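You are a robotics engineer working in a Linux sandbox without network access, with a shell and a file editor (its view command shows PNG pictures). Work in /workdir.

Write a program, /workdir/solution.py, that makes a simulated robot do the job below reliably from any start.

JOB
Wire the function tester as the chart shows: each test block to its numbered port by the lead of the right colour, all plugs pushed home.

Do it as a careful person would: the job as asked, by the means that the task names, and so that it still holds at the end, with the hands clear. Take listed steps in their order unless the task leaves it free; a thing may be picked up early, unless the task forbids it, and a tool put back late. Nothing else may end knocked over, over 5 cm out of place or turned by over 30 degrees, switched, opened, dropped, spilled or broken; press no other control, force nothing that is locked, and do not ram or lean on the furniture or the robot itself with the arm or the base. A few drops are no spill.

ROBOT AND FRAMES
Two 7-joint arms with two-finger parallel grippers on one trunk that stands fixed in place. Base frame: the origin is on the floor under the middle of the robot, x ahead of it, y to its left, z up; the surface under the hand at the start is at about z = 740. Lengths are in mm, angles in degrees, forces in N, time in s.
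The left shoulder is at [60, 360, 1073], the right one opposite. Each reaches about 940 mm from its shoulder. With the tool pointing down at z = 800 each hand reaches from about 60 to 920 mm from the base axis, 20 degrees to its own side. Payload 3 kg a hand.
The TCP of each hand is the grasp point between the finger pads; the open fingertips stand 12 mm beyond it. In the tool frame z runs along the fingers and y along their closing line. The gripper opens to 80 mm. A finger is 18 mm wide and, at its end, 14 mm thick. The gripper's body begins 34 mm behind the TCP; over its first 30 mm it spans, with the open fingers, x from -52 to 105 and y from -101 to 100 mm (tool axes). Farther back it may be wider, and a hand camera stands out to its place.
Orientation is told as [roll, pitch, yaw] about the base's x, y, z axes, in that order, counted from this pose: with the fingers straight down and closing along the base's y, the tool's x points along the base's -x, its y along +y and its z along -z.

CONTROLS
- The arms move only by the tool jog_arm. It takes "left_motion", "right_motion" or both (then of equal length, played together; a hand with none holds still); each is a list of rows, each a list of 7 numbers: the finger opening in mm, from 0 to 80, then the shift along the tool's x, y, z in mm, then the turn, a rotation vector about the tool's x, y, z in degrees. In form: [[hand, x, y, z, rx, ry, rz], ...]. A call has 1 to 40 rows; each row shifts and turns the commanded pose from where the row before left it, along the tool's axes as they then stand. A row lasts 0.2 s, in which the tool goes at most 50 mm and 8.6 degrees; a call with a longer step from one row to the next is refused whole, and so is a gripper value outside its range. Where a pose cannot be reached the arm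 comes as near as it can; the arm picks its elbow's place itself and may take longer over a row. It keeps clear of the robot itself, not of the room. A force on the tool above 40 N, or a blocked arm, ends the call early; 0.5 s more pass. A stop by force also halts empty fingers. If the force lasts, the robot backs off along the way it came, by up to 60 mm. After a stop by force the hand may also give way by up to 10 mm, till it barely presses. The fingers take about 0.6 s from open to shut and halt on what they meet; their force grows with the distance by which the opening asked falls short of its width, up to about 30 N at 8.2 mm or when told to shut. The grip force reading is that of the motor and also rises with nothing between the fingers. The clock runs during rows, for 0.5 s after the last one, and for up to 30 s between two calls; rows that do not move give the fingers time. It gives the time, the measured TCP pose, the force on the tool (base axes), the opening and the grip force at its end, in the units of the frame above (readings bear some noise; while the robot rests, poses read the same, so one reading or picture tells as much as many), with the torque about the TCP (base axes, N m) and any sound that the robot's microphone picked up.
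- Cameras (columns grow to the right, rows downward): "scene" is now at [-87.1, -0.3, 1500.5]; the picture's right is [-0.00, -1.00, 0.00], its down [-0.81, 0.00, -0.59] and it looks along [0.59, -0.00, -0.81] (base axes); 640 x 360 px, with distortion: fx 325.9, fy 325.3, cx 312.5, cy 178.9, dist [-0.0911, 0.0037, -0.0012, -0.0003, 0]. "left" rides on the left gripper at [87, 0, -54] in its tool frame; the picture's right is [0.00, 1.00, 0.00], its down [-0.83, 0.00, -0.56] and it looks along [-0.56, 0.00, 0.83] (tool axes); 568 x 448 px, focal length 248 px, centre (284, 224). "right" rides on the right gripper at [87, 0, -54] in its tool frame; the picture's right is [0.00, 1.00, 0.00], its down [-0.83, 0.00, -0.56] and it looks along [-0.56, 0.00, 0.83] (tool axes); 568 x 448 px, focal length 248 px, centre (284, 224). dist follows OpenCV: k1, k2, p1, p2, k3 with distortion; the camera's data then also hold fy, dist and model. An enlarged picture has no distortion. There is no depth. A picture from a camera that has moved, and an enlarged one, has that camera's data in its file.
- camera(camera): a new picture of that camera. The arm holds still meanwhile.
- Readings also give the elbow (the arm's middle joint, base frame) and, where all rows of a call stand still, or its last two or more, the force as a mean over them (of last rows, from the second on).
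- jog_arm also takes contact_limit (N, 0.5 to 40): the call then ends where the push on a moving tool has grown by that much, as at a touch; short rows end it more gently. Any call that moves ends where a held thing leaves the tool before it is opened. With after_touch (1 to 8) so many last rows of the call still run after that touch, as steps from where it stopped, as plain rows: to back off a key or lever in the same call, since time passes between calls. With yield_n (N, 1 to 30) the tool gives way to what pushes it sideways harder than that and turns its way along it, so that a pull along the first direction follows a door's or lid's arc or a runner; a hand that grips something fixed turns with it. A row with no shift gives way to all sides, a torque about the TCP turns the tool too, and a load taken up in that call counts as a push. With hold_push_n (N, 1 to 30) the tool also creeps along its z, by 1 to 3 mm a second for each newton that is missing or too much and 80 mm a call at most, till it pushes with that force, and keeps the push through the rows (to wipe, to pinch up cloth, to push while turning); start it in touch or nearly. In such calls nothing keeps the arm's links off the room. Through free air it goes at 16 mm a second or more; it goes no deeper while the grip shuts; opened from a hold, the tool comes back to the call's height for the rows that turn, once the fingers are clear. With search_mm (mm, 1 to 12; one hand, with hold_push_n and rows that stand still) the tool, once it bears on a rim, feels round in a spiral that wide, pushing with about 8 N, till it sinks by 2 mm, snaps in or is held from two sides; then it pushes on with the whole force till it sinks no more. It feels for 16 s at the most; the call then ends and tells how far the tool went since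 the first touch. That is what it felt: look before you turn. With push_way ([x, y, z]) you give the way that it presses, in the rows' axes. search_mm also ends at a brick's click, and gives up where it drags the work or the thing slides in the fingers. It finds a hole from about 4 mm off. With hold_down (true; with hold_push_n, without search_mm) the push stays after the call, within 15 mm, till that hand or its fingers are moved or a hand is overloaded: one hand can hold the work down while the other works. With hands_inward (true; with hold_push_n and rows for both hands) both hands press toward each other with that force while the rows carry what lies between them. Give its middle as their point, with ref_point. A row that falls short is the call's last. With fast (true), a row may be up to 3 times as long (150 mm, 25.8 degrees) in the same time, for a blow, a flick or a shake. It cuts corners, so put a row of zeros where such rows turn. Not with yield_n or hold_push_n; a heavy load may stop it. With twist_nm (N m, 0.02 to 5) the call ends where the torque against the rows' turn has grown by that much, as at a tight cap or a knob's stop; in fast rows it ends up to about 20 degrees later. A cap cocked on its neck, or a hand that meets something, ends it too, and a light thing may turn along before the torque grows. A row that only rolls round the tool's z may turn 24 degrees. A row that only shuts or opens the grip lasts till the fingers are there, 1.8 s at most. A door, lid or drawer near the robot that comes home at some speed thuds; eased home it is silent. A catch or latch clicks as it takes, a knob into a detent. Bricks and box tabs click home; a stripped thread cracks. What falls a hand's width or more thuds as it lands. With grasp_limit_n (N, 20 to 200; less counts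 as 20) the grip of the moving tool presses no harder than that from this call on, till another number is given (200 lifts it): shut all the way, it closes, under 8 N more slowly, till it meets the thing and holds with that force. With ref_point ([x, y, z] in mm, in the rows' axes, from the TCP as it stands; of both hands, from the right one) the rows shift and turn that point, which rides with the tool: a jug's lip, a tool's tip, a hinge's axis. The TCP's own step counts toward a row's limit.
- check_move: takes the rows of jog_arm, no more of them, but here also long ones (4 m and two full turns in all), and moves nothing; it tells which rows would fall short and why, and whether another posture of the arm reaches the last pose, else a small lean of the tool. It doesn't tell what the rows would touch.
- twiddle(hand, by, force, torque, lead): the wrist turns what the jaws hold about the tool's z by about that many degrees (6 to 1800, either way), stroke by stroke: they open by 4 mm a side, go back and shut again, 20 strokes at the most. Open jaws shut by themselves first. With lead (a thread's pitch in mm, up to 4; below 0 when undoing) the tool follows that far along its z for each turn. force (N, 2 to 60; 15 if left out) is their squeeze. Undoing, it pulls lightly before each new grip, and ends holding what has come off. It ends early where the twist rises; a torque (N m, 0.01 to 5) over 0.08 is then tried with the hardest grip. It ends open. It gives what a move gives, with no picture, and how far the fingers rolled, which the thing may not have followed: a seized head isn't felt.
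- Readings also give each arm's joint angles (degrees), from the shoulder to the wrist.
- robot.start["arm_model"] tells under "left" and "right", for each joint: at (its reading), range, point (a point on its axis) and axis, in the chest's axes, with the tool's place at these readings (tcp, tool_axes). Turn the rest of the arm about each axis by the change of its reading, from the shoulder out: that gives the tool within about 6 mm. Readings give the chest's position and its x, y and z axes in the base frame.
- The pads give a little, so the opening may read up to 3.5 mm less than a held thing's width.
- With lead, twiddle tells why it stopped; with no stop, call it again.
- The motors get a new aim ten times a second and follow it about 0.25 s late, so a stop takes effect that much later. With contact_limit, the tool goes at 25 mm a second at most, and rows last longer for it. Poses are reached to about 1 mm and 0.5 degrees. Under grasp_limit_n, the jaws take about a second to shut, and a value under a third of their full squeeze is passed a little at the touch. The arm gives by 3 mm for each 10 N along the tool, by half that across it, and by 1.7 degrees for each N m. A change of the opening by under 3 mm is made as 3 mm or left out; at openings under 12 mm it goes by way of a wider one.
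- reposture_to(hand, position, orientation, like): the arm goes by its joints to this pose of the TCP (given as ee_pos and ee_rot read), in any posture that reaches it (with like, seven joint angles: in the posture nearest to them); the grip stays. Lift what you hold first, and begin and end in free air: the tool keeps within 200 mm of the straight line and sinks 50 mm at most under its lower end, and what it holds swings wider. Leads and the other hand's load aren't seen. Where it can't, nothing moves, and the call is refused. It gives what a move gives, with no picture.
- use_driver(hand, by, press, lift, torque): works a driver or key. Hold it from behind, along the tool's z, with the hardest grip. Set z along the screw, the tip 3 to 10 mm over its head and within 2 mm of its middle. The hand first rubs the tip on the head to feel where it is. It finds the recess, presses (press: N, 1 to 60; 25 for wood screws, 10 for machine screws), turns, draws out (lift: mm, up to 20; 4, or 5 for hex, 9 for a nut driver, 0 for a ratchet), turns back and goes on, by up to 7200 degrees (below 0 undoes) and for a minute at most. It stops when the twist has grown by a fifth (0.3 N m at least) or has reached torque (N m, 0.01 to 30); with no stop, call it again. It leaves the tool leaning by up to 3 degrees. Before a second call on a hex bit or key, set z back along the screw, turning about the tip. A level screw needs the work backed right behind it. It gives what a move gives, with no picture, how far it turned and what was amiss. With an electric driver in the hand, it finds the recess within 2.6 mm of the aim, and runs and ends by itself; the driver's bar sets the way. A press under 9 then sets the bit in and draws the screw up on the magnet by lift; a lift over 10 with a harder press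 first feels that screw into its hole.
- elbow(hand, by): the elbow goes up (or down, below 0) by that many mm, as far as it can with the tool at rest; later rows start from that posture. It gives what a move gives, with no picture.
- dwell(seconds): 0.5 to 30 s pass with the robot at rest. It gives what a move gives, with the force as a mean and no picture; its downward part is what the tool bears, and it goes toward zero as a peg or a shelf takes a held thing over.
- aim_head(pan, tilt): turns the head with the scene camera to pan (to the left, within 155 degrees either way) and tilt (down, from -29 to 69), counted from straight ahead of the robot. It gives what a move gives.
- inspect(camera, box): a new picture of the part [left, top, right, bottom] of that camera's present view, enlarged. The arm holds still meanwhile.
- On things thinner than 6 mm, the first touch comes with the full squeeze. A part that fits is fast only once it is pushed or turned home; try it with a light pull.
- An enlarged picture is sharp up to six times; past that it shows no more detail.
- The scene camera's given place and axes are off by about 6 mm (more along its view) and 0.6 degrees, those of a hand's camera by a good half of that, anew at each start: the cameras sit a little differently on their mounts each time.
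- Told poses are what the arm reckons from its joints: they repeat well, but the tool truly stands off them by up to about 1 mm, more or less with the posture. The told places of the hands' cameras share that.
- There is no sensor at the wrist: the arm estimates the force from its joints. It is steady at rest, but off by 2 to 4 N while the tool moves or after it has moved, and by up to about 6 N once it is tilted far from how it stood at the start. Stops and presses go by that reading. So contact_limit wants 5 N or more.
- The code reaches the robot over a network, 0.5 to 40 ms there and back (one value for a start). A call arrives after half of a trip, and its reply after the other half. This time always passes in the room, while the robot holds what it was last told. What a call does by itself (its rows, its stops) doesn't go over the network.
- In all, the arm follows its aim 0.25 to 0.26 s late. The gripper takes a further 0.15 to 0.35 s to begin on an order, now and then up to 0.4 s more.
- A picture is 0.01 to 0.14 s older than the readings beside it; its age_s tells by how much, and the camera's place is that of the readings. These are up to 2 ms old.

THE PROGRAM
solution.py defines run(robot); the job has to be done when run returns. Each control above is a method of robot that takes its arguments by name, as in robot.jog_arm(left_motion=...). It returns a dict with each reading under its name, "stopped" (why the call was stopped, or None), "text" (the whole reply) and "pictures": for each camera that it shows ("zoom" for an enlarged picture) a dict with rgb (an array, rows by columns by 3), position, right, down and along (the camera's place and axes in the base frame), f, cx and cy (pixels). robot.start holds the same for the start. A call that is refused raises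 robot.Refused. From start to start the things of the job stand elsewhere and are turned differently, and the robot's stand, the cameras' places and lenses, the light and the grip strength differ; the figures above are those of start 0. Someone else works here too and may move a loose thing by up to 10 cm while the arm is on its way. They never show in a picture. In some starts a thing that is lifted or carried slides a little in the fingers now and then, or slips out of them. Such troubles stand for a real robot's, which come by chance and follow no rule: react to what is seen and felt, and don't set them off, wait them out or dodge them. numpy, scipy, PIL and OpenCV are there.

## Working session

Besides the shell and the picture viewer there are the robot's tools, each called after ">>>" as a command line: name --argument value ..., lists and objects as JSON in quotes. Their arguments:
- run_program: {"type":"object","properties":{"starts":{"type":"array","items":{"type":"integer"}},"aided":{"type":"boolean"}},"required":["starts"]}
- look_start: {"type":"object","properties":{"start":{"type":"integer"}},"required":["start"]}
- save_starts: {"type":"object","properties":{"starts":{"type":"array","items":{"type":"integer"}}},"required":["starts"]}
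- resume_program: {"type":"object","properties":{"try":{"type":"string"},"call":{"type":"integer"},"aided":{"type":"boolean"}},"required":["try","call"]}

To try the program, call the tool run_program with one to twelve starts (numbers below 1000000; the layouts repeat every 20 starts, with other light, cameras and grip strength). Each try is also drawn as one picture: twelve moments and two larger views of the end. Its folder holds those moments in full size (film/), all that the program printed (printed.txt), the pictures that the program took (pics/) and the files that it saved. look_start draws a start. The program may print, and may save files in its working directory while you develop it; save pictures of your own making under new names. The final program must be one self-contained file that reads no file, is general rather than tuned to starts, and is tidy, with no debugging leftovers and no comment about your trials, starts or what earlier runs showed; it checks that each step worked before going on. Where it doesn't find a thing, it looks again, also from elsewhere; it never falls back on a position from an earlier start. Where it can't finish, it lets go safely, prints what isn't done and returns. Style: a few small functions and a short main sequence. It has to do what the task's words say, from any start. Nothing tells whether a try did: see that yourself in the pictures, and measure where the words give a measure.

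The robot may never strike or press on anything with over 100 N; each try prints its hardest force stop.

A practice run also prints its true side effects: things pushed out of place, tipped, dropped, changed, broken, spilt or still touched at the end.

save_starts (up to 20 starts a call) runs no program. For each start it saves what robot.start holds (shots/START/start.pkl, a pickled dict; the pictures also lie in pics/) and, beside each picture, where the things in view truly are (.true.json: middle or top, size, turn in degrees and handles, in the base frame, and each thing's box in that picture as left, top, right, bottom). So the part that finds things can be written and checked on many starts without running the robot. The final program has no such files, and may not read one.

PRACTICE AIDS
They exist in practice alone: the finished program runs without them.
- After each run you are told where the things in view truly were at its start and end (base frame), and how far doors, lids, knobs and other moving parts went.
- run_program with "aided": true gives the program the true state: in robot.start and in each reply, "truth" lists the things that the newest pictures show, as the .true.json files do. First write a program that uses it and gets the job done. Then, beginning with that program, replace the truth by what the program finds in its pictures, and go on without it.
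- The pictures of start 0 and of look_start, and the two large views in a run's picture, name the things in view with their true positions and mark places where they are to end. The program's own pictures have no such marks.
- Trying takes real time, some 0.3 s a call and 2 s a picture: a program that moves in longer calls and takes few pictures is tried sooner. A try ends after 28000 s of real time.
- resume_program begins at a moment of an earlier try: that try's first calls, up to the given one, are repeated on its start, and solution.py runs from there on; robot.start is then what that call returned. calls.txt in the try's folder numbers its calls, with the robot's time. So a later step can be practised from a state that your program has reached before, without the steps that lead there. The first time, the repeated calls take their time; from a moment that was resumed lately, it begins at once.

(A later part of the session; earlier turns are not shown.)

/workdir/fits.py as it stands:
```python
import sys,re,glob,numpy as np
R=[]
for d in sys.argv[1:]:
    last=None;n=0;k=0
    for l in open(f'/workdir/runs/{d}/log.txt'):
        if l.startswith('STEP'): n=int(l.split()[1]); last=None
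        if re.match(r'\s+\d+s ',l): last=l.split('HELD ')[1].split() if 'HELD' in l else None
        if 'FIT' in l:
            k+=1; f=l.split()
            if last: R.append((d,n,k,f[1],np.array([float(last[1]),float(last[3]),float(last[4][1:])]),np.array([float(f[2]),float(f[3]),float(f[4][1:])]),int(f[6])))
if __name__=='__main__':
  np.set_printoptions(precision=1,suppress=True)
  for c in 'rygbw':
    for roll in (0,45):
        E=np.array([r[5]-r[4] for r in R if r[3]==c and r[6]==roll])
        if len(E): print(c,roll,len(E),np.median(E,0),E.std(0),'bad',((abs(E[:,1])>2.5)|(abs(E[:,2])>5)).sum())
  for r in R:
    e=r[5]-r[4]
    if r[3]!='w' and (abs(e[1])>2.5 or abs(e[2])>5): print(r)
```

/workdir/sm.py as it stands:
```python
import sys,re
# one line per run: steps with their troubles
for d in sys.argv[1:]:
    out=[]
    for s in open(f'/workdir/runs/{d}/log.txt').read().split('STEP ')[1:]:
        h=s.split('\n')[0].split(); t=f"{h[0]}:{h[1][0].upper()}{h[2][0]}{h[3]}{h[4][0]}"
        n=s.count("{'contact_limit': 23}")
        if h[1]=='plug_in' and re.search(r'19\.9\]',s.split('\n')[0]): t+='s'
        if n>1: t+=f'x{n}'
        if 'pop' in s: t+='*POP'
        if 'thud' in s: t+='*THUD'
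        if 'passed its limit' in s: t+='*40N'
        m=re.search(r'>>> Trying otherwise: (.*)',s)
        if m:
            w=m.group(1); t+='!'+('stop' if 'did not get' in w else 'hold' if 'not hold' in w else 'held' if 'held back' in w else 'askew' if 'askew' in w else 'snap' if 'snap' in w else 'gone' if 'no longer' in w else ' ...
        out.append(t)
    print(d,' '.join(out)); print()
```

```bash
cd /workdir && python3 sm.py 018_start{200,202,219,215,216,211,209,207} | cut -c1-620; python3 fits.py 018_start{200,202,219,215,216,211,209,207} | cut -c1-150
```

```text
018_start200 1:Lr4r 2:Lg5r 3:Lg8r 4:Lr0l 5:Ry3r 6:Ly3r 7:Ly2r 8:Py2lx3 9:Lr0l 10:Py3lx5 11:Pg8l 12:Pg5ls 13:Pw7ls 14:Pw9r 15:Pr4rs 16:Pr0l 17:Pb6l 18:Pb1rx11

018_start202 1:Lr4r 2:Ly3r 3:Ry2l!held 4:Ly2r 5:Pr4l 6:Pr0ls 7:Py2l 8:Py3r 9:Pw7rs*40N!hold 10:Lw9r!gone 11:Lw9r!gone 12:Lw9r!gone 13:Lw9r!gone 14:Rw9r!held 15:Rw9r!held 16:Lw9r 17:Lw9r!gone 18:Lw9r!gone 19:Lw9r!gone 20:Lw9r!gone 21:Lw9r!gone 22:Lw9r!gone 23:Lw9r 24:Lw9r!gone 25:Lw9r 26:Lw9r!gone 27:Lw9r!gone 28:Lw9r!gone 29:Lw9r 30:Lw9r!gone 31:Lw9r 32:Lw9r!gone 33:Lw9r!gone 34:Lw9r!gone 35:Lw9r!gone 36:Lw9r!gone 37:Lw9r!gone 38:Lw9r!gone 39:Lw7r 40:Lw9r!gone 41:Lw9r!gone 42:Lw9r!gone 43:Pg5rsx5!snap 44:Lg5l 45:Rw9r!held 46:Rw9r!held 47:Lw9r!gone 48:Lw9r!gone 49:Lw9r!gone 50:Lw9r!gone 51:Lw9r!gone 52:Lw9r!gone 5

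r 0 18 [ 0.3  0.2 -0.8] [1.7 0.8 1.1] bad 0
y 0 23 [ 0.9  0.3 -1.1] [1.1 0.6 1. ] bad 0
y 45 1 [-1.6 -3.6 -2.3] [0. 0. 0.] bad 1
g 0 17 [ 0.2 -0.5 -1.5] [ 5.5  6.3 19.9] bad 1
g 45 4 [ -6.9 -11.4 -14.1] [0.9 0.4 0.7] bad 4
b 0 17 [ 0.4 -0.7 -0.5] [1.8 0.5 1.1] bad 0
w 0 18 [ 1.   0.8 -2.2] [1.2 0.7 1.2] bad 0
w 45 2 [ 1.2  0.1 -2.1] [0.7 1.1 0.4] bad 0
('018_start200', 8, 1, 'y', array([ 6.4, -5.4, 90. ]), array([ 4.8, -9. , 87.7]), 45)
('018_start202', 43, 5, 'g', array([  6.7, -12.6,  94. ]), array([  1.7, -24. ,  80.3]), 45)
('018_start202', 43, 6, 'g', array([  6.6, -11.7,  91. ]), array([ -0.4, -23.7,  77.1]), 45)
('018_start202', 43, 7, 'g', array([  7.1, -12.4,  92. ]), array([  0.1, -23.2,  76.4]), 45)
('018_start202', 43, 8, 'g', array([  6.3, -12.7,  89. ]), array([ -0.6, -24.1,  74.7]), 45)
('018_start202', 57, 10, 'g', array([ 22.2, -14.4,  90. ]), array([45.6, 12. ,  4. ]), 0)Traceback (most recent call last):
  File "/workdir/sm.py", line 6, in <module>
    h=s.split('\n')[0].split(); t=f"{h[0]}:{h[1][0].upper()}{h[2][0]}{h[3]}{h[4][0]}"
                                            ~^^^
IndexError: list index out of range
```

```bash
cd /workdir && for s in 215 202 211; do grep -E "^STEP|^PRESS|passed its" -B0 runs/018_start$s/log.txt | grep -B1 "passed its" | grep -v '^--' | sed -e 's/{.contact_limit.: \([0-9]*\)}/c\1/' -e 's/  */ /g' | cut -c1-200; done
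```

```text
 668s r 3 [367.2 331.9 27.6] 71 15 w 10.5 F [1.2 1.7 2.7] [ 46 59 23 82 -35 30 -165] stopped in row 1 (right hand): passed its limit at 103 N (th heard: thud HELD w 13.7 -2.4 -20.6 t90
 380s r 3 [364.6 201.9 19.3] 93 15 w 5.5 F [-0.9 -2.4 -0.6] [ 31 46 26 111 -32 16 -194] stopped in row 1 (right hand): passed its limit at 40 N (the HELD w 23.3 3.3 0.7 t106
 1317s r 3 [ 350.7 -106.6 21.2] 1 15 w 16.6 F [-1.2 -0.9 6.3] [ 37 21 -4 146 -101 6 -46] stopped in row 1 (right hand): passed its limit at 40 N (the HELD g 21.3 -3.6 -14.2 t90
 280s l 3 [376.3 209.4 20.9] 92 15 w 16.9 F [0.1 1.1 1.5] [ 5 18 16 153 -53 23 -14] stopped in row 1 (left hand): passed its limit at 40 N (the HELD w 11.6 -0.1 -13.9 t90
 828s l 3 [380.4 136.9 12.5] 124 0 w 2.7 F [-1.5 -1.6 1.2] [ 29 21 2 154 -11 4 -12] stopped in row 2 (left hand): passed its limit at 40 N (the 
```

```bash
cd /workdir && wc -l src/*.py && cat src/10_head.py src/20_pictures.py src/30_reading.py src/40_hand.py
```

```text
   69 src/10_head.py
  100 src/20_pictures.py
  134 src/30_reading.py
  141 src/40_hand.py
   67 src/50_calibrate.py
  142 src/60_map.py
   45 src/65_held.py
  231 src/70_plan.py
  135 src/80_steps.py
   69 src/90_main.py
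 1133 total
"""Wire the function tester as its chart shows.

The head camera reads the chart and the labels, the hand cameras measure the sockets. Then, looking
anew before every step, the robot lays out plugs that it cannot grip where they lie, and carries the
others to their sockets, pushes them home and tries each with a light pull.

Lengths are in mm, angles in degrees, all in the base frame. A heading is a direction seen from above.
"""
from dataclasses import dataclass
from functools import lru_cache
from itertools import product

import cv2
import numpy as np
from scipy import ndimage
from scipy.optimize import least_squares, linear_sum_assignment, minimize
from scipy.sparse import coo_matrix, csgraph
from scipy.spatial import KDTree
from scipy.spatial.transform import Rotation

UP = np.array([0.0, 0.0, 1.0])
TABLE = 740.0
SOCKET_HEIGHT, FIXTURE_HEIGHT = 40.0, 102.0
BODY, THICK, PIN, BOOT, CORD = 27.0, 15.0, 10.0, 11.0, 5.0
GRIP_BACK, GRIP_LEAN, GRIP_OPENING = 3.5, 15.0, 28
PLUG_WIDTHS, CORD_WIDTHS = (11.0, 21.5), (0.8, 9.0)
CARRY, PINCH_CLEARANCE, DISTRUST = 90.0, 1.0, 1000.0
GENTLE, PUSH = 7, 23
HEAD_VIEWS, MOST_STEPS = ((0, 47), (6, 43), (-6, 51), (12, 47)), 70
HUES = {'red': 0, 'yellow': 48, 'green': 135, 'blue': 218}
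COLOURS = [*HUES, 'white']
SIDES = {'left': 1, 'right': -1}


class Failed(Exception):
    """A step did not work."""


def unit(heading):
    return np.array([np.cos(np.radians(heading)), np.sin(np.radians(heading)), 0.0])


def heading_of(way):
    return float(np.degrees(np.arctan2(way[1], way[0])))


def wrap(angle):
    return (angle + 180.0) % 360.0 - 180.0


def at_height(point, height):
    return np.array([point[0], point[1], TABLE + height])


def apart(a, b):
    """Distance seen from above."""
    return np.linalg.norm((np.asarray(a) - b)[..., :2], axis=-1)


def lack(value, wanted):
    return np.clip(wanted - value, 0, None)


def descend(misfit, start, steps, tolerance):
    """The values near `start` for which the misfit is least."""
    simplex = start + np.vstack([np.zeros(len(steps)), np.diag(steps)])
    return minimize(misfit, start, method='Nelder-Mead', options={'initial_simplex': simplex, 'xatol': 0.1, 'fatol': tolerance}).x


# ---------------------------------------------------------------- pictures

class Picture:
    """A picture with its camera's pose, put right by the error of the camera's mount."""

    def __init__(self, data, error):
        axes = np.column_stack([data['right'], data['down'], data['along']])
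        self.data, self.rgb = data, data['rgb']
        self.position = data['position'] + axes @ error[:3]
        self.axes = axes @ Rotation.from_rotvec(error[3:], degrees=True).as_matrix()

    def project(self, points):
        seen = (np.asarray(points) - self.position) @ self.axes
        x, y = np.moveaxis(seen[..., :2] / np.maximum(seen[..., 2:], 1.0), -1, 0)
        if 'dist' in self.data:
            r2 = np.minimum(x * x + y * y, 2.0)
            k = 1 + self.data['dist'][0] * r2 + self.data['dist'][1] * r2 * r2
            x, y = k * x, k * y
        f = self.data['f']
        return np.stack([self.data['cx'] + f * x, self.data['cy'] + self.data.get('fy', f) * y], -1)

    def sample(self, points):
        """The colours at a grid of points, and which of the points are in view."""
        pixels = (self.project(points) - 0.5).astype(np.float32)
        inside = ((pixels >= 0) & (pixels <= np.array(self.rgb.shape[1::-1]) - 1)).all(-1)
        return cv2.remap(self.rgb, pixels, None, cv2.INTER_LINEAR).astype(np.float32), inside


class Sheet:
    """A rectangle in space, as a grid with one point every `step` mm."""

    def __init__(self, middle, right, down, size, step):
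        self.axes, self.step = np.array([right, down]), step
        self.origin = middle - np.array(size) / 2 @ self.axes
        self.points = self.place(np.stack(np.meshgrid(*[np.arange(int(s / step)) for s in size]), -1))

    def place(self, pixels):
        return self.origin + np.asarray(pixels) * self.step @ self.axes

    def pixel(self, points):
        return (np.asarray(points) - self.origin) @ self.axes.T / self.step


def plan_sheet(middle, heading, size):
    """A level sheet with 1 mm pixels, seen from above with that heading at the top."""
    return Sheet(middle, unit(heading - 90), -unit(heading), size, 1.0)


class Camera:
    def __init__(self, robot, name):
        self.robot, self.name, self.error = robot, name, np.zeros(6)
        self.whole = None

    def look(self):
        self.whole = Picture(self.robot.camera(camera=self.name)['pictures'][self.name], self.error)
        return self.whole

    def zoom(self, points):
        """An enlarged picture of those points; the camera has not moved since look()."""
        pixels = self.whole.project(np.reshape(points, (-1, 3)))
        full = np.array(self.whole.rgb.shape[1::-1])
        low, high = pixels.min(0) - 4, pixels.max(0) + 4
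        size = full * np.clip(((high - low) / full).max(), 1 / 6, 1)
        corner = np.clip((low + high - size) / 2, 0, full - size)
        box = [int(v) for v in (*corner, *(corner + size))]
        return Picture(self.robot.inspect(camera=self.name, box=box)['pictures']['zoom'], self.error)

    def scan(self, sheet, tiles):
        """The sheet's colours, put together from so many enlarged pictures side by side."""
        parts = np.array_split(sheet.points, tiles, axis=1)
        return np.hstack([self.zoom(part[::4, ::4]).sample(part)[0] for part in parts])


def colour_labels(rgb, grey):
    """For each pixel the index of its lead colour, or -1; `grey` is the colour of the ground."""
    hue, saturation, value = cv2.split(cv2.cvtColor((rgb / grey).astype(np.float32), cv2.COLOR_RGB2HSV))
    labels = np.full(hue.shape, -1)
    for index, middle in enumerate(HUES.values()):
        chroma = saturation * value * (abs(wrap(hue - middle)) < 23)
        labels[(saturation > 0.25) & (chroma > 0.2) & (chroma > 0.4 * cv2.dilate(chroma, np.ones((5, 5))))] = index
    return labels


def dark_dots(rgb, step):
    """Pixels and contrasts of the socket-sized dark dots that lie on light ground."""
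    grey = cv2.GaussianBlur(rgb.mean(-1), (0, 0), 0.8 / step)
    ring = np.zeros((2 * round(6.5 / step) + 1,) * 2, np.uint8)
    cv2.circle(ring, (len(ring) // 2,) * 2, len(ring) // 2, 1)
    ground = cv2.erode(grey, ring)
    contrast = (ground - grey) / (ground + 10)
    peaks = (contrast > 0.3) & (contrast == ndimage.maximum_filter(contrast, len(ring)))
    half, dots = len(ring) // 2, []
    for v, u in np.argwhere(peaks[half:-half, half:-half]) + half:
        patch = grey[v - half:v + half + 1, u - half:u + half + 1]
        dark = np.clip(ground[v, u] - 0.3 * (ground[v, u] - grey[v, u]) - patch, 0, None)
        dv, du = ndimage.center_of_mass(dark * ndimage.binary_fill_holes(ring))
        dots.append([u - half + du, v - half + dv, contrast[v, u]])
    return np.reshape(dots, (-1, 3))


# ---------------------------------------------------------------- the fixture and the chart

class Wall:
    """The plane of the front faces of the tester and the blocks, with the sockets from left to right."""

    def __init__(self, sockets):
        self.sockets, self.middle = sockets, sockets.mean(0)
        slope = np.polyfit(sockets[:, 1], sockets[:, 0], 1)[0]
        self.heading = -float(np.degrees(np.arctan(slope)))
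        self.inward, self.right = unit(self.heading), unit(self.heading - 90)

    def gap(self, points):
        """How far the points lie in front of the wall."""
        return (self.middle - points) @ self.inward

    def sheet(self, middle, size, step):
        return Sheet(middle, self.right, -UP, size, step)


def find_wall(head):
    """The wall, from the straight row of ten socket holes."""
    sheet = plan_sheet(at_height([600, 30], SOCKET_HEIGHT), 0.0, (1140, 360))
    dots = dark_dots(head.scan(sheet, 3), sheet.step)
    rows = []
    for slope in np.arange(-0.25, 0.25, 0.003):
        level = dots[:, 1] - slope * dots[:, 0]
        rows += [dots[abs(level - own) < 3] for own in level]
    row = max(rows, key=lambda dots: dots[:, 2].sum(), default=dots)
    if len(row) < 2 * len(COLOURS):
        raise Failed('the row of sockets is not in sight')
    row = row[np.argsort(-row[:, 2])[:2 * len(COLOURS)]]
    return Wall(sheet.place(row[np.argsort(row[:, 0]), :2]))


def glyphs(ink):
    """The writing in a patch (ink high, ground low), cropped and scaled so that it can be compared."""
    ink = cv2.resize(ink, None, fx=3, fy=3, interpolation=cv2.INTER_CUBIC)
    ink = ink - np.percentile(ink, 30)
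    parts, count = ndimage.label(ink > 0.5 * np.percentile(ink, 98))
    if count == 0:
        raise Failed('a label cannot be read')
    areas = np.bincount(parts.ravel())[1:]
    x, y, w, h = cv2.boundingRect(np.isin(parts, 1 + np.flatnonzero(areas > 0.1 * areas.max())).astype(np.uint8))
    crop = cv2.resize(ink[y:y + h, x:x + w], (64, 24), interpolation=cv2.INTER_AREA)
    crop = cv2.GaussianBlur(crop, (0, 0), 1.0).ravel()
    return (crop - crop.mean()) / np.linalg.norm(crop - crop.mean())


def read_labels(head, wall):
    """The writing over each socket: {socket: name} of the blocks and {socket: digit} of the ports."""
    sheet = wall.sheet(wall.middle + 12 * UP, (apart(wall.sockets[0], wall.sockets[-1]) + 160, 70), 0.5)
    grey = head.scan(sheet, 3).mean(-1)
    names, digits = {}, {}
    for socket, (u, v) in enumerate(np.round(sheet.pixel(wall.sockets)).astype(int)):
        plate, beside = (grey[v, [u - d, u + d]].mean() for d in (22, 52))
        if beside < 0.6 * plate:
            names[socket] = glyphs(grey[v - 70:v - 30, u - 70:u + 70])
        else:
            digits[socket] = glyphs(-grey[v - 69:v - 14, u - 30:u + 30])
    return names, digits


def chart_tags(grey):
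    """The corners of the chart's dark name tags, from the top row down."""
    light = grey > 0.5 * cv2.dilate(grey, np.ones((41, 41)))
    dark = cv2.morphologyEx(np.uint8(~light), cv2.MORPH_CLOSE, np.ones((3, 3)))
    dark = cv2.morphologyEx(np.uint8(ndimage.binary_fill_holes(dark)), cv2.MORPH_OPEN, np.ones((21, 21)))
    tags = []
    for outline in cv2.findContours(dark, cv2.RETR_EXTERNAL, cv2.CHAIN_APPROX_NONE)[0]:
        points = outline[:, 0].astype(np.float32)
        corners = points[[np.argmax(points @ way) for way in ([-1, -1], [1, -1], [1, 1], [-1, 1])]]
        width, height = apart(corners[1], corners[0]), apart(corners[3], corners[0])
        x, y, w, h = cv2.boundingRect(outline)
        written = light[y + h // 3:y + h - h // 3, x + w // 8:x + w - w // 8].mean() > 0.12
        if written and 2 * height < width < min(3.6 * height, 200) and cv2.contourArea(outline) > 0.9 * width * height:
            tags.append(corners)
    columns = [[tag for tag in tags if abs(tag[0, 0] - own[0, 0]) < 50] for own in tags]
    return sorted(max(columns, key=len, default=[]), key=lambda tag: tag[0, 1])


def read_chart(head, wall):
    """The chart's rows as (block name, lead colour, port digit)."""
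    back = 0.45 * wall.inward + np.sqrt(1 - 0.45 ** 2) * UP
    sheet = Sheet(wall.middle + 240 * wall.inward + 120 * UP, wall.right, -back, (840, 420), 0.8)
    rgb = head.scan(sheet, 2)
    tags = chart_tags(rgb.mean(-1))
    if len(tags) != len(COLOURS):
        raise Failed('the chart is not in sight')
    box = np.float32([[0, 0], [110, 0], [110, 40], [0, 40]])
    slope = np.mean([(tag[1] + tag[2] - tag[0] - tag[3]) / 2 for tag in tags], 0)
    rows = []
    for tag in tags:
        down = (tag[2] + tag[3] - tag[0] - tag[1]) / 2
        even = tag.mean(0) + (box / box[2] - 0.5) @ np.float32([slope, down])
        warp = cv2.getAffineTransform(even[:3].astype(np.float32), box[:3] + np.float32([0, 10]))
        rows.append(read_row(cv2.warpAffine(rgb, warp, (520, 60), borderMode=cv2.BORDER_REPLICATE)))
    return rows


def read_row(rgb):
    """One straightened row of the chart; its tag fills columns 0 to 110 and rows 10 to 50."""
    grey = rgb.mean(-1)
    paper = np.percentile(rgb[:, 120:380].reshape(-1, 3), 70, axis=0)
    line = np.bincount(colour_labels(rgb[15:52, 120:180], paper).ravel() + 1, minlength=len(COLOURS))[1:]
    colour = COLOURS[line.argmax()] if line.max() > 150 else 'white'
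    ink = rgb.max(-1) < 0.55 * paper.max()
    ink[:, :330] = False
    marks = [(x + w // 2, y + h // 2) for x, y, w, h, _ in cv2.connectedComponentsWithStats(ink.astype(np.uint8))[2][1:]
             if 18 < h < 40 and w < 30 and abs(y + h / 2 - 30) < 14]
    if not marks:
        raise Failed('a port number on the chart cannot be read')
    u, v = min(marks)
    return glyphs(grey[12:48, 3:107]), colour, glyphs(-grey[max(v - 19, 0):v + 20, u - 16:u + 17])


def match(written, labels):
    """For each piece of writing, the socket whose label looks the same."""
    likeness = np.array(written) @ np.array(list(labels.values())).T
    rows, columns = linear_sum_assignment(likeness, maximize=True)
    if len(rows) < len(written) or likeness[rows, columns].min() < 0.5:
        raise Failed('the chart does not agree with the labels')
    return [list(labels)[column] for column in columns]


def read_wiring(head, wall):
    """For each lead colour its two sockets, the left one first; and which sockets are blocks and which ports."""
    names, colours, digits = zip(*read_chart(head, wall))
    blocks, ports = read_labels(head, wall)
    if sorted(colours) != sorted(COLOURS) or len(blocks) != len(ports):
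        raise Failed('the chart does not agree with the bench')
    wiring = {colour: sorted(ends) for colour, *ends in zip(colours, match(names, blocks), match(digits, ports))}
    return wiring, list(blocks), list(ports)


# ---------------------------------------------------------------- the hands

@dataclass
class Pose:
    """A place of the TCP. The hand's camera side faces `heading` and is raised by `lean`."""
    point: np.ndarray
    heading: float
    lean: float

    @property
    def axes(self):
        ahead, c, s = unit(self.heading), np.cos(np.radians(self.lean)), np.sin(np.radians(self.lean))
        return np.column_stack([c * ahead + s * UP, unit(self.heading - 90), s * ahead - c * UP])

    def shifted(self, by):
        return Pose(self.point + by, self.heading, self.lean)

    def at_height(self, height):
        return Pose(at_height(self.point, height), self.heading, self.lean)

    def distance(self, other):
        """How far off the other pose is, with a degree counted as a millimetre."""
        return np.linalg.norm([*(self.point - other.point), self.heading - other.heading, self.lean - other.lean])

    def toward(self, other, share):
        return Pose(*(a + share * (b - a) for a, b in zip(vars(self).values(), vars(other).values())))


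class Hand:
    LENS = np.array([87.0, 0.0, -54.0])

    def __init__(self, robot, side):
        self.robot, self.side, self.sign = robot, side, SIDES[side]
        self.camera = Camera(robot, side)
        self.shoulder = np.array([60.0, 360.0 * self.sign, 1073.0])
        self.home = Pose(np.array([380.0, 540.0 * self.sign, 1060.0]), 180.0 * self.sign, 0.0)
        self.pose, self.opening, self.rest_posture = self.home, 80.0, None
        self.read(robot.start)

    def read(self, reply):
        self.reply = reply
        self.width, self.force = reply[f'{self.side}_width'], np.array(reply[f'{self.side}_wrist_force'])
        self.joints = np.array(reply[f'{self.side}_joint angles'])
        turn = Rotation.from_euler('xyz', reply[f'{self.side}_ee_rot'], degrees=True)
        self.axes = turn.as_matrix() @ np.diag([-1.0, 1.0, -1.0])
        heading = self.pose.heading + wrap(heading_of(self.axes[:, 0]) - self.pose.heading)
        self.pose = Pose(np.array(reply[f'{self.side}_ee_pos']), heading, np.degrees(np.arcsin(self.axes[2, 0])))
        return reply

    def route(self, poses, step, turn):
        """The rows that lead through the poses, each with the pose that it ends in."""
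        last, point, axes = self.pose, self.pose.point, self.axes
        for goal in poses:
            swing = np.hypot(goal.heading - last.heading, goal.lean - last.lean)
            tip = np.degrees(Rotation.from_matrix(axes.T @ last.axes).magnitude())
            count = int(max(np.linalg.norm(goal.point - last.point) / step, (swing + tip) / turn)) + 1
            for i in range(1, count + 1):
                pose = last.toward(goal, i / count)
                lag = Rotation.from_matrix(last.axes.T @ self.axes).as_rotvec() * (last is self.pose)
                aim = pose.axes @ Rotation.from_rotvec(lag * (1 - i / count)).as_matrix()
                twist = Rotation.from_matrix(axes.T @ aim).as_rotvec(degrees=True)
                yield [self.opening, *map(float, axes.T @ (pose.point - point)), *map(float, twist)], pose
                point, axes = pose.point, aim
            last = goal

    def turned(self, heading, point):
        """That heading, counted the way round in which this arm's wrist gets there over that point."""
        middle = heading_of(point - self.shoulder) + 152 * self.sign
        return middle + wrap(heading - middle)

    def strain(self, point):
        """A cost for working far from the shoulder, or close under it."""
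        return 0.1 * apart(point, self.shoulder) + lack(apart(point, self.shoulder), 370)

    def reaches(self, *poses):
        rows = [row for row, _ in self.route(poses, 150.0, 30.0)]
        return 'every row is in reach' in self.robot.check_move(**{f'{self.side}_motion': rows})

    def jog(self, rows, **options):
        return self.read(self.robot.jog_arm(**{f'{self.side}_motion': rows}, **options))

    def move(self, *poses, step=40.0, **options):
        """Go through the poses; tells whether the hand got to the last one."""
        route = list(self.route(poses, step, 8.0))
        for first in range(0, len(route), 18):
            rows, ends = zip(*route[first:first + 18])
            self.pose = ends[len(ends) // 2]
            if self.jog(list(rows), **options)['stopped']:
                return False
        return self.pose.distance(poses[-1]) < 5

    def go(self, *poses):
        """Go through free air."""
        if not self.move(*poses) and (self.reply['stopped'] or not self.move(poses[-1])):
            raise Failed(f'the {self.side} hand did not get where it was sent')

    def ease(self, *poses):
        """Go gently, stopping at every touch or tug; after one, go on only as long as that gains way."""
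        for pose in poses:
            left = np.inf
            while not self.move(pose, contact_limit=GENTLE) and self.pose.distance(pose) > 5.5:
                before, left = left, self.pose.distance(pose)
                if before - left < 8:
                    raise Failed(f'the {self.side} hand is held back')

    def settle(self, pose):
        """Take out what is left of the way to a pose close by."""
        for _ in range(2):
            if np.linalg.norm(self.pose.point - pose.point) > 0.8:
                self.move(pose, contact_limit=GENTLE)

    def lower(self, pose):
        """Come down onto the table; the fingers may come to rest on a cord a little short of the pose."""
        self.ease(pose.at_height(CARRY - 25), pose.shifted(4 * UP))
        self.move(pose, step=1.5, contact_limit=GENTLE)

    def still(self, rows):
        return [[self.opening] + [0.0] * 6] * rows

    def grip(self, opening):
        self.opening = float(opening)
        self.jog(self.still(3))

    def viewpoint(self, lens, heading, lean):
        """The pose that puts the camera at `lens`."""
        pose = Pose(lens, heading, lean)
        return pose.shifted(-pose.axes @ self.LENS)

    def park(self):
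        """Up and out to the side, into the posture from which every errand starts."""
        if self.pose.point[2] < TABLE + 140:
            self.move(self.pose.at_height(150))
        arrived = self.move(self.home)
        if self.rest_posture is None:
            self.rest_posture = self.joints
        elif not arrived or abs(self.joints - self.rest_posture).max() > 25:
            self.pose = self.home
            self.read(self.robot.reposture_to(hand=self.side, position=self.home.point.tolist(),
                                              orientation=[0, 0, 0], like=self.rest_posture.tolist()))
```

```bash
cd /workdir && cat src/50_calibrate.py src/60_map.py src/65_held.py
```

```text
# ---------------------------------------------------------------- calibration

def socket_pictures(hand, wall, blocks, ports):
    """Pictures of the sockets on the hand's side: straight on first, then with the hand turned."""
    tester = wall.sockets[ports].mean(0)
    outer = wall.sockets[[s for s in blocks if (wall.sockets[s, 1] - tester[1]) * hand.sign > 0] or ports].mean(0)
    views = [(outer, 120, 0, 190, 180, 0), ((outer + tester) / 2, 120, 0, 190, 180, 0), (tester, 120, 0, 190, 180, 0),
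             (tester, 170, 0, 140, 180, -20), (tester, 110, 110, 190, 90, 0), (tester, 60, 0, 200, 0, 20)]
    pictures = []
    for aim, gap, aside, height, heading, lean in views:
        lens = at_height(aim - gap * wall.inward - aside * hand.sign * wall.right, height)
        if hand.move(hand.viewpoint(lens, heading * hand.sign, lean)):
            pictures.append((hand.camera, hand.camera.look().data))
    hand.park()
    return pictures


def sightings(camera, data, wall, tolerance):
    """Where the picture shows the sockets, as (camera, picture data, socket, pixel)."""
    picture = Picture(data, camera.error)
    found = []
    for socket, place in enumerate(wall.sockets):
        sheet = wall.sheet(place, (2 * tolerance + 16,) * 2, 0.4)
        rgb, inside = picture.sample(sheet.points)
        dots = dark_dots(rgb, sheet.step) if inside.mean() > 0.9 else []
        if len(dots):
            lowest = dots[dots[:, 1].argmax(), :2]
            found.append((camera, data, socket, picture.project(sheet.place(lowest))))
    return found


def adjust(wall, cameras, seen):
    """Fit a straight, level row of sockets and the errors of the cameras' mounts to the sightings."""
    spread = np.array([[6.0] * 3 + [0.6] * 3 if camera.name == 'scene' else [3.0] * 3 + [0.35] * 3 for camera in cameras])

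    def unpack(x):
        shift, slant, rise, along = *x[spread.size:spread.size + 3], x[spread.size + 3:]
        across = (wall.sockets - wall.middle) @ wall.right + along
        middle = at_height(wall.middle + shift * wall.inward, SOCKET_HEIGHT + rise)
        return x[:spread.size].reshape(-1, 6) * spread, middle + np.outer(across, unit(wall.heading - 90 + slant))

    def misfit(x):
        errors, sockets = unpack(x)
        misses = [x[:spread.size], [x[spread.size + 2] / 0.7], x[spread.size:] / 30]
        for camera, data, socket, pixel in seen:
            picture = Picture(data, errors[cameras.index(camera)])
            miss = (picture.project(sockets[socket]) - pixel) * np.linalg.norm(sockets[socket] - picture.position) / data['f']
            misses.append(miss / 0.6 / (1 + miss @ miss / 4) ** 0.4)
        return np.concatenate(misses)

    errors, sockets = unpack(least_squares(misfit, np.zeros(spread.size + 3 + len(wall.sockets))).x)
    for camera, error in zip(cameras, errors):
        camera.error = error
    return Wall(sockets)


def calibrate(head, hands, wall, blocks, ports):
    """The wall as all three cameras see it together; their mounts are put right on the way."""
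    cameras = [head] + [hand.camera for hand in hands]
    from_head = [(head, head.whole.data, socket, head.whole.project(place)) for socket, place in enumerate(wall.sockets)]
    pictures = [socket_pictures(hand, wall, blocks, ports) for hand in hands]
    for count, tolerance in ((3, 22), (None, 8), (None, 3)):
        seen = [s for own in pictures for view in own[:count] for s in sightings(*view, wall, tolerance)]
        wall = adjust(wall, cameras, from_head + seen)
    if min(sum(s[0] is hand.camera for s in seen) for hand in hands) < len(wall.sockets):
        raise Failed('the hands do not see the sockets')
    return wall
# ---------------------------------------------------------------- what lies on the table

@dataclass
class Plug:
    """A plug lying on the table: the middle of its body and the heading of its pin."""
    point: np.ndarray
    heading: float


class Map:
    """The leads on a level sheet with 1 mm pixels, as seen from `eye`."""

    def __init__(self, sheet, rgb, valid, eye, wall):
        self.sheet, self.rgb, self.valid, self.eye = sheet, rgb, valid, eye
        rgb = cv2.GaussianBlur(rgb, (0, 0), 0.7) + 1
        small = cv2.resize(rgb, None, fx=0.25, fy=0.25, interpolation=cv2.INTER_AREA)
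        ground = cv2.resize(cv2.medianBlur(np.uint8(small.clip(1, 255)), 17), rgb.shape[1::-1])
        in_front = wall.gap(sheet.points) > 3
        self.labels = colour_labels(rgb, np.median(rgb[valid & in_front], axis=0))
        light, warmth = (rgb / ground).min(-1) - 1, (rgb / ground) @ [1, 0, -1]
        white = (light > 0.2) & (light > 0.3 * cv2.dilate(light, np.ones((5, 5))))
        shaded = ndimage.binary_dilation(white, iterations=7) & ~ndimage.binary_dilation(self.labels >= 0, iterations=5)
        self.labels[(self.labels < 0) & (white | shaded & (warmth > 0.065)) & in_front] = COLOURS.index('white')
        self.labels[~valid] = -1
        for index in range(len(COLOURS)):
            parts, _ = ndimage.label(self.labels == index)
            self.labels[(parts > 0) & (np.bincount(parts.ravel())[parts] < 40)] = -1

    def pixel(self, points):
        """Where the points show on the sheet."""
        rays = points - self.eye
        return self.sheet.pixel(self.eye + rays * (self.sheet.origin[2] - self.eye[2]) / rays[..., 2:])

    def at(self, image, points):
        u, v = np.moveaxis(self.pixel(points), -1, 0)
        return ndimage.map_coordinates(image, [v, u], order=1, mode='nearest')

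    def own(self, colour):
        return self.labels == COLOURS.index(colour)

    def evidence(self, colour):
        """1 where the lead shows, -1 on the bare table, and between them where it may be covered."""
        return np.float32(np.where(self.own(colour), 1, np.where((self.labels < 0) & self.valid, -1, -0.1)))

    def clearances(self, colour):
        """Three pictures of distances: to any other lead, to any other lead's plug, and to this lead."""
        others = [np.uint8(self.own(other)) for other in COLOURS if other != colour]
        plugs = [cv2.morphologyEx(mask, cv2.MORPH_OPEN, cv2.getStructuringElement(cv2.MORPH_ELLIPSE, (11, 11))) for mask in others]
        return [cv2.distanceTransform(np.uint8(sum(masks) == 0), cv2.DIST_L2, 5).clip(0, 500)
                for masks in (others, plugs, [self.own(colour)])]

    def likeness(self, evidence, point, heading):
        """How well the outline of a plug with its boot covers the lead's colour (1 at best)."""
        ahead, aside = unit(heading), unit(heading + 90)
        body = [point + a * BODY / 2 * ahead + b * THICK / 2 * aside + c * THICK / 2 * UP
                for a in (-1, 1) for b in (-1, 1) for c in (-1, 1)]
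        boot = [point - a * ahead + b * w * aside for a, w in ((BODY / 2, 4), (BODY / 2 + BOOT + 8, 2)) for b in (-1, 1)]
        middle = np.round(self.pixel(point))
        outline = np.zeros((81, 81), np.uint8)
        for corners in (body, boot):
            pixels = np.int32(16 * (self.pixel(np.array(corners)) - middle + 40))
            cv2.fillConvexPoly(outline, cv2.convexHull(pixels), 255, cv2.LINE_AA, 4)
        return (cv2.getRectSubPix(evidence, (81, 81), tuple(middle)) * outline).sum() / outline.sum()

    def plugs(self, colour):
        """The plugs of that colour, the clearest first."""
        evidence = self.evidence(colour)
        density = cv2.GaussianBlur(np.float32(self.own(colour)), (0, 0), 6)
        fits = []
        for peak in np.argwhere((density > 0.45) & (density == ndimage.maximum_filter(density, 15))):
            below = self.sheet.place(peak[::-1])
            start = self.eye + (below - self.eye) * (TABLE + THICK / 2 - self.eye[2]) / (below[2] - self.eye[2])

            def misfit(x):
                return -self.likeness(evidence, start + [x[0], x[1], 0], x[2])
            x = descend(misfit, min(([0.0, 0.0, heading] for heading in range(0, 360, 10)), key=misfit), [2, 2, 8], 0.001)
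            fits.append((misfit(x), Plug(start + [*x[:2], 0], wrap(x[2]))))
        found = []
        for misfit, plug in sorted(fits, key=lambda fit: fit[0]):
            if misfit < -0.25 and all(apart(plug.point, other.point) > THICK for other in found):
                found.append(plug)
        return found

    def trace(self, colour, point):
        """Follow a cord from that point to its far end, also under other leads; its course as points 5 mm apart."""
        off = cv2.distanceTransform(np.uint8(~self.own(colour)), cv2.DIST_L2, 5)
        covered = cv2.dilate(self.evidence(colour), np.ones((7, 7))) > -1
        nodes = 2 * np.argwhere((off < np.where(covered, 40, 6))[::2, ::2])[:, ::-1]
        toll = 1 / (cv2.GaussianBlur(np.float32(self.own(colour)), (0, 0), 2)[nodes[:, 1], nodes[:, 0]] + 0.1)
        a, b = KDTree(nodes).query_pairs(3, output_type='ndarray').T
        graph = coo_matrix((apart(nodes[a], nodes[b]) * (toll[a] + toll[b]), (a, b)), (len(nodes),) * 2)
        far, before = csgraph.dijkstra(graph, False, apart(nodes, self.pixel(point)).argmin(), True)
        path = [np.where(np.isfinite(far) & (toll < 2), far, 0).argmax()]
        while before[path[-1]] >= 0:
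            path.append(before[path[-1]])
        course = ndimage.uniform_filter1d(self.sheet.place(nodes[path[::-1]]), 5, axis=0, mode='nearest')
        run = np.cumsum([0, *apart(course[1:], course[:-1])])
        return np.column_stack([np.interp(np.arange(0, run[-1] + 1, 5), run, axis) for axis in course.T])

    def lying_on(self, course):
        """The colours that show along that course."""
        return {colour for colour in COLOURS if self.at(np.float32(self.own(colour)), course).max() > 0.9}

    def empty(self, sockets):
        """The numbers of the sockets whose holes show."""
        dots = dark_dots(self.rgb, self.sheet.step)
        return {number for number, pixel in enumerate(self.pixel(sockets)) if (apart(dots, [*pixel, 0]) < 5).any()}

    def cord_across(self, colour, point, heading):
        """Where the cord crosses the line through that point with that heading."""
        line = at_height(point, CORD / 2) + np.arange(-16, 16.1, 0.5)[:, None] * unit(heading)
        strength = self.at(cv2.GaussianBlur(self.evidence(colour), (0, 0), 2), line)
        if strength.max() < 0:
            raise Failed(f'the {colour} cord is no longer there')
        return line[strength.argmax()]


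def table_top(rgb):
    """Which pixels of a plan view show the table: as far from its middle as its grey prevails."""
    smooth = cv2.blur(rgb, (3, 3)) + 1.0
    tint = smooth / smooth.sum(-1, keepdims=True)
    height, width = rgb.shape[:2]
    rows, columns = slice(height // 3, 2 * height // 3), slice(width // 3, 2 * width // 3)
    grey = np.median(smooth[rows, columns], (0, 1))
    vote = ((np.linalg.norm(tint - grey / grey.sum(), axis=-1) < 0.035) & (smooth.sum(-1) > 0.4 * grey.sum())) - 0.5
    down, across = np.cumsum(vote[:, columns].mean(1)), np.cumsum(vote[rows].mean(0))
    top = np.zeros((height, width), bool)
    top[:down.argmax() - 4, across.argmin() + 5:across.argmax() - 4] = True
    return top


def survey(head, hands, wall):
    """The map of the table in front of the wall, from the head; the hands are parked."""
    eye = head.look().position
    sheet = plan_sheet(at_height(wall.middle - 136 * wall.inward, CORD / 2), wall.heading, (1280, 408))
    rgb = head.scan(sheet, 3)
    valid = table_top(rgb)
    rays = (sheet.points - eye) / np.linalg.norm(sheet.points - eye, axis=-1, keepdims=True)
    for hand in hands:
        for along in (-90, -30, 30):
            valid &= np.linalg.norm(np.cross(rays, hand.shoulder + [0, along * hand.sign, 0] - eye), axis=-1) > 72
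    return Map(sheet, rgb, valid, eye, wall)


# ---------------------------------------------------------------- the plug in the hand

@lru_cache
def plug_parts(roll):
    """Points on the body, boot, cord and pin of a plug that points along x, and whether each has the lead's colour."""
    def rod(*rings):
        return np.array([[along, *(radius * unit(turn)[:2])] for along, radius in rings for turn in range(0, 360, 30)])

    half = np.array([BODY, THICK - 0.6, THICK - 0.6]) / 2
    body = np.vstack([corner * (half - cut) for corner in product((-1, 1), repeat=3) for cut in 1.6 * (1 - np.eye(3))])
    return [(Rotation.from_euler('x', roll, degrees=True).apply(body), 255), (rod((-half[0], 4.6), (-half[0] - BOOT, 2.9)), 255),
            (rod((-half[0], 2.3), (-70, 2.3)), 255), (rod((half[0], 2.5), (half[0] + PIN - 1, 2.5)), 0)]


def held_evidence(picture, pose):
    """1 where the picture shows the tint of the plug in a hand with that pose, -1 where it does not.

    The tint is counted from the table's, so that even a white plug in the hand's shadow has one.
    """
    tint = cv2.GaussianBlur(np.float32(picture.rgb), (0, 0), 1.3) / np.median(picture.rgb[:120], (0, 1))
    tint -= tint.mean(-1, keepdims=True)
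    u, v = picture.project(pose.point + 5 * unit(pose.heading) - 3 * UP).astype(int)
    own = np.median(tint[v - 25:v + 25, u - 25:u + 25], (0, 1))
    share = tint @ own / (own @ own + 1e-6)
    evidence = np.float32(np.where(share < 3, np.clip(3 * (share - 0.52), -1, 1), -1))
    evidence[int(picture.project(pose.point - 26 * unit(pose.heading) - 8 * UP)[1]):] = 0
    return evidence


def fit_held(picture, pose, roll):
    """Where the root of the held plug's pin is in the tool frame, and the lean of the hand that makes the plug level."""
    evidence, frame = held_evidence(picture, pose), np.array([unit(pose.heading), unit(pose.heading + 90), UP])

    def misfit(x):
        outline, pitch = np.zeros(evidence.shape, np.uint8), Rotation.from_euler('y', -x[3], degrees=True)
        for points, shade in plug_parts(roll):
            pixels = picture.project(pose.point + (x[:3] + pitch.apply(points)) @ frame) - 0.5
            cv2.fillConvexPoly(outline, cv2.convexHull(np.int32(16 * pixels)), shade, cv2.LINE_AA, 4)
        return -np.vdot(np.float32(outline), evidence) / 255

    ahead, _, up, pitch = min((descend(misfit, [5, 0, -8, pitch], [3, 1.5, 3, 10], 3) for pitch in (-25, 0, 20)), key=misfit)
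    cos, sin, _ = unit(pitch)
    return [ahead + BODY / 2 * cos, 0, up + BODY / 2 * sin] @ frame @ pose.axes, pose.lean - pitch
```

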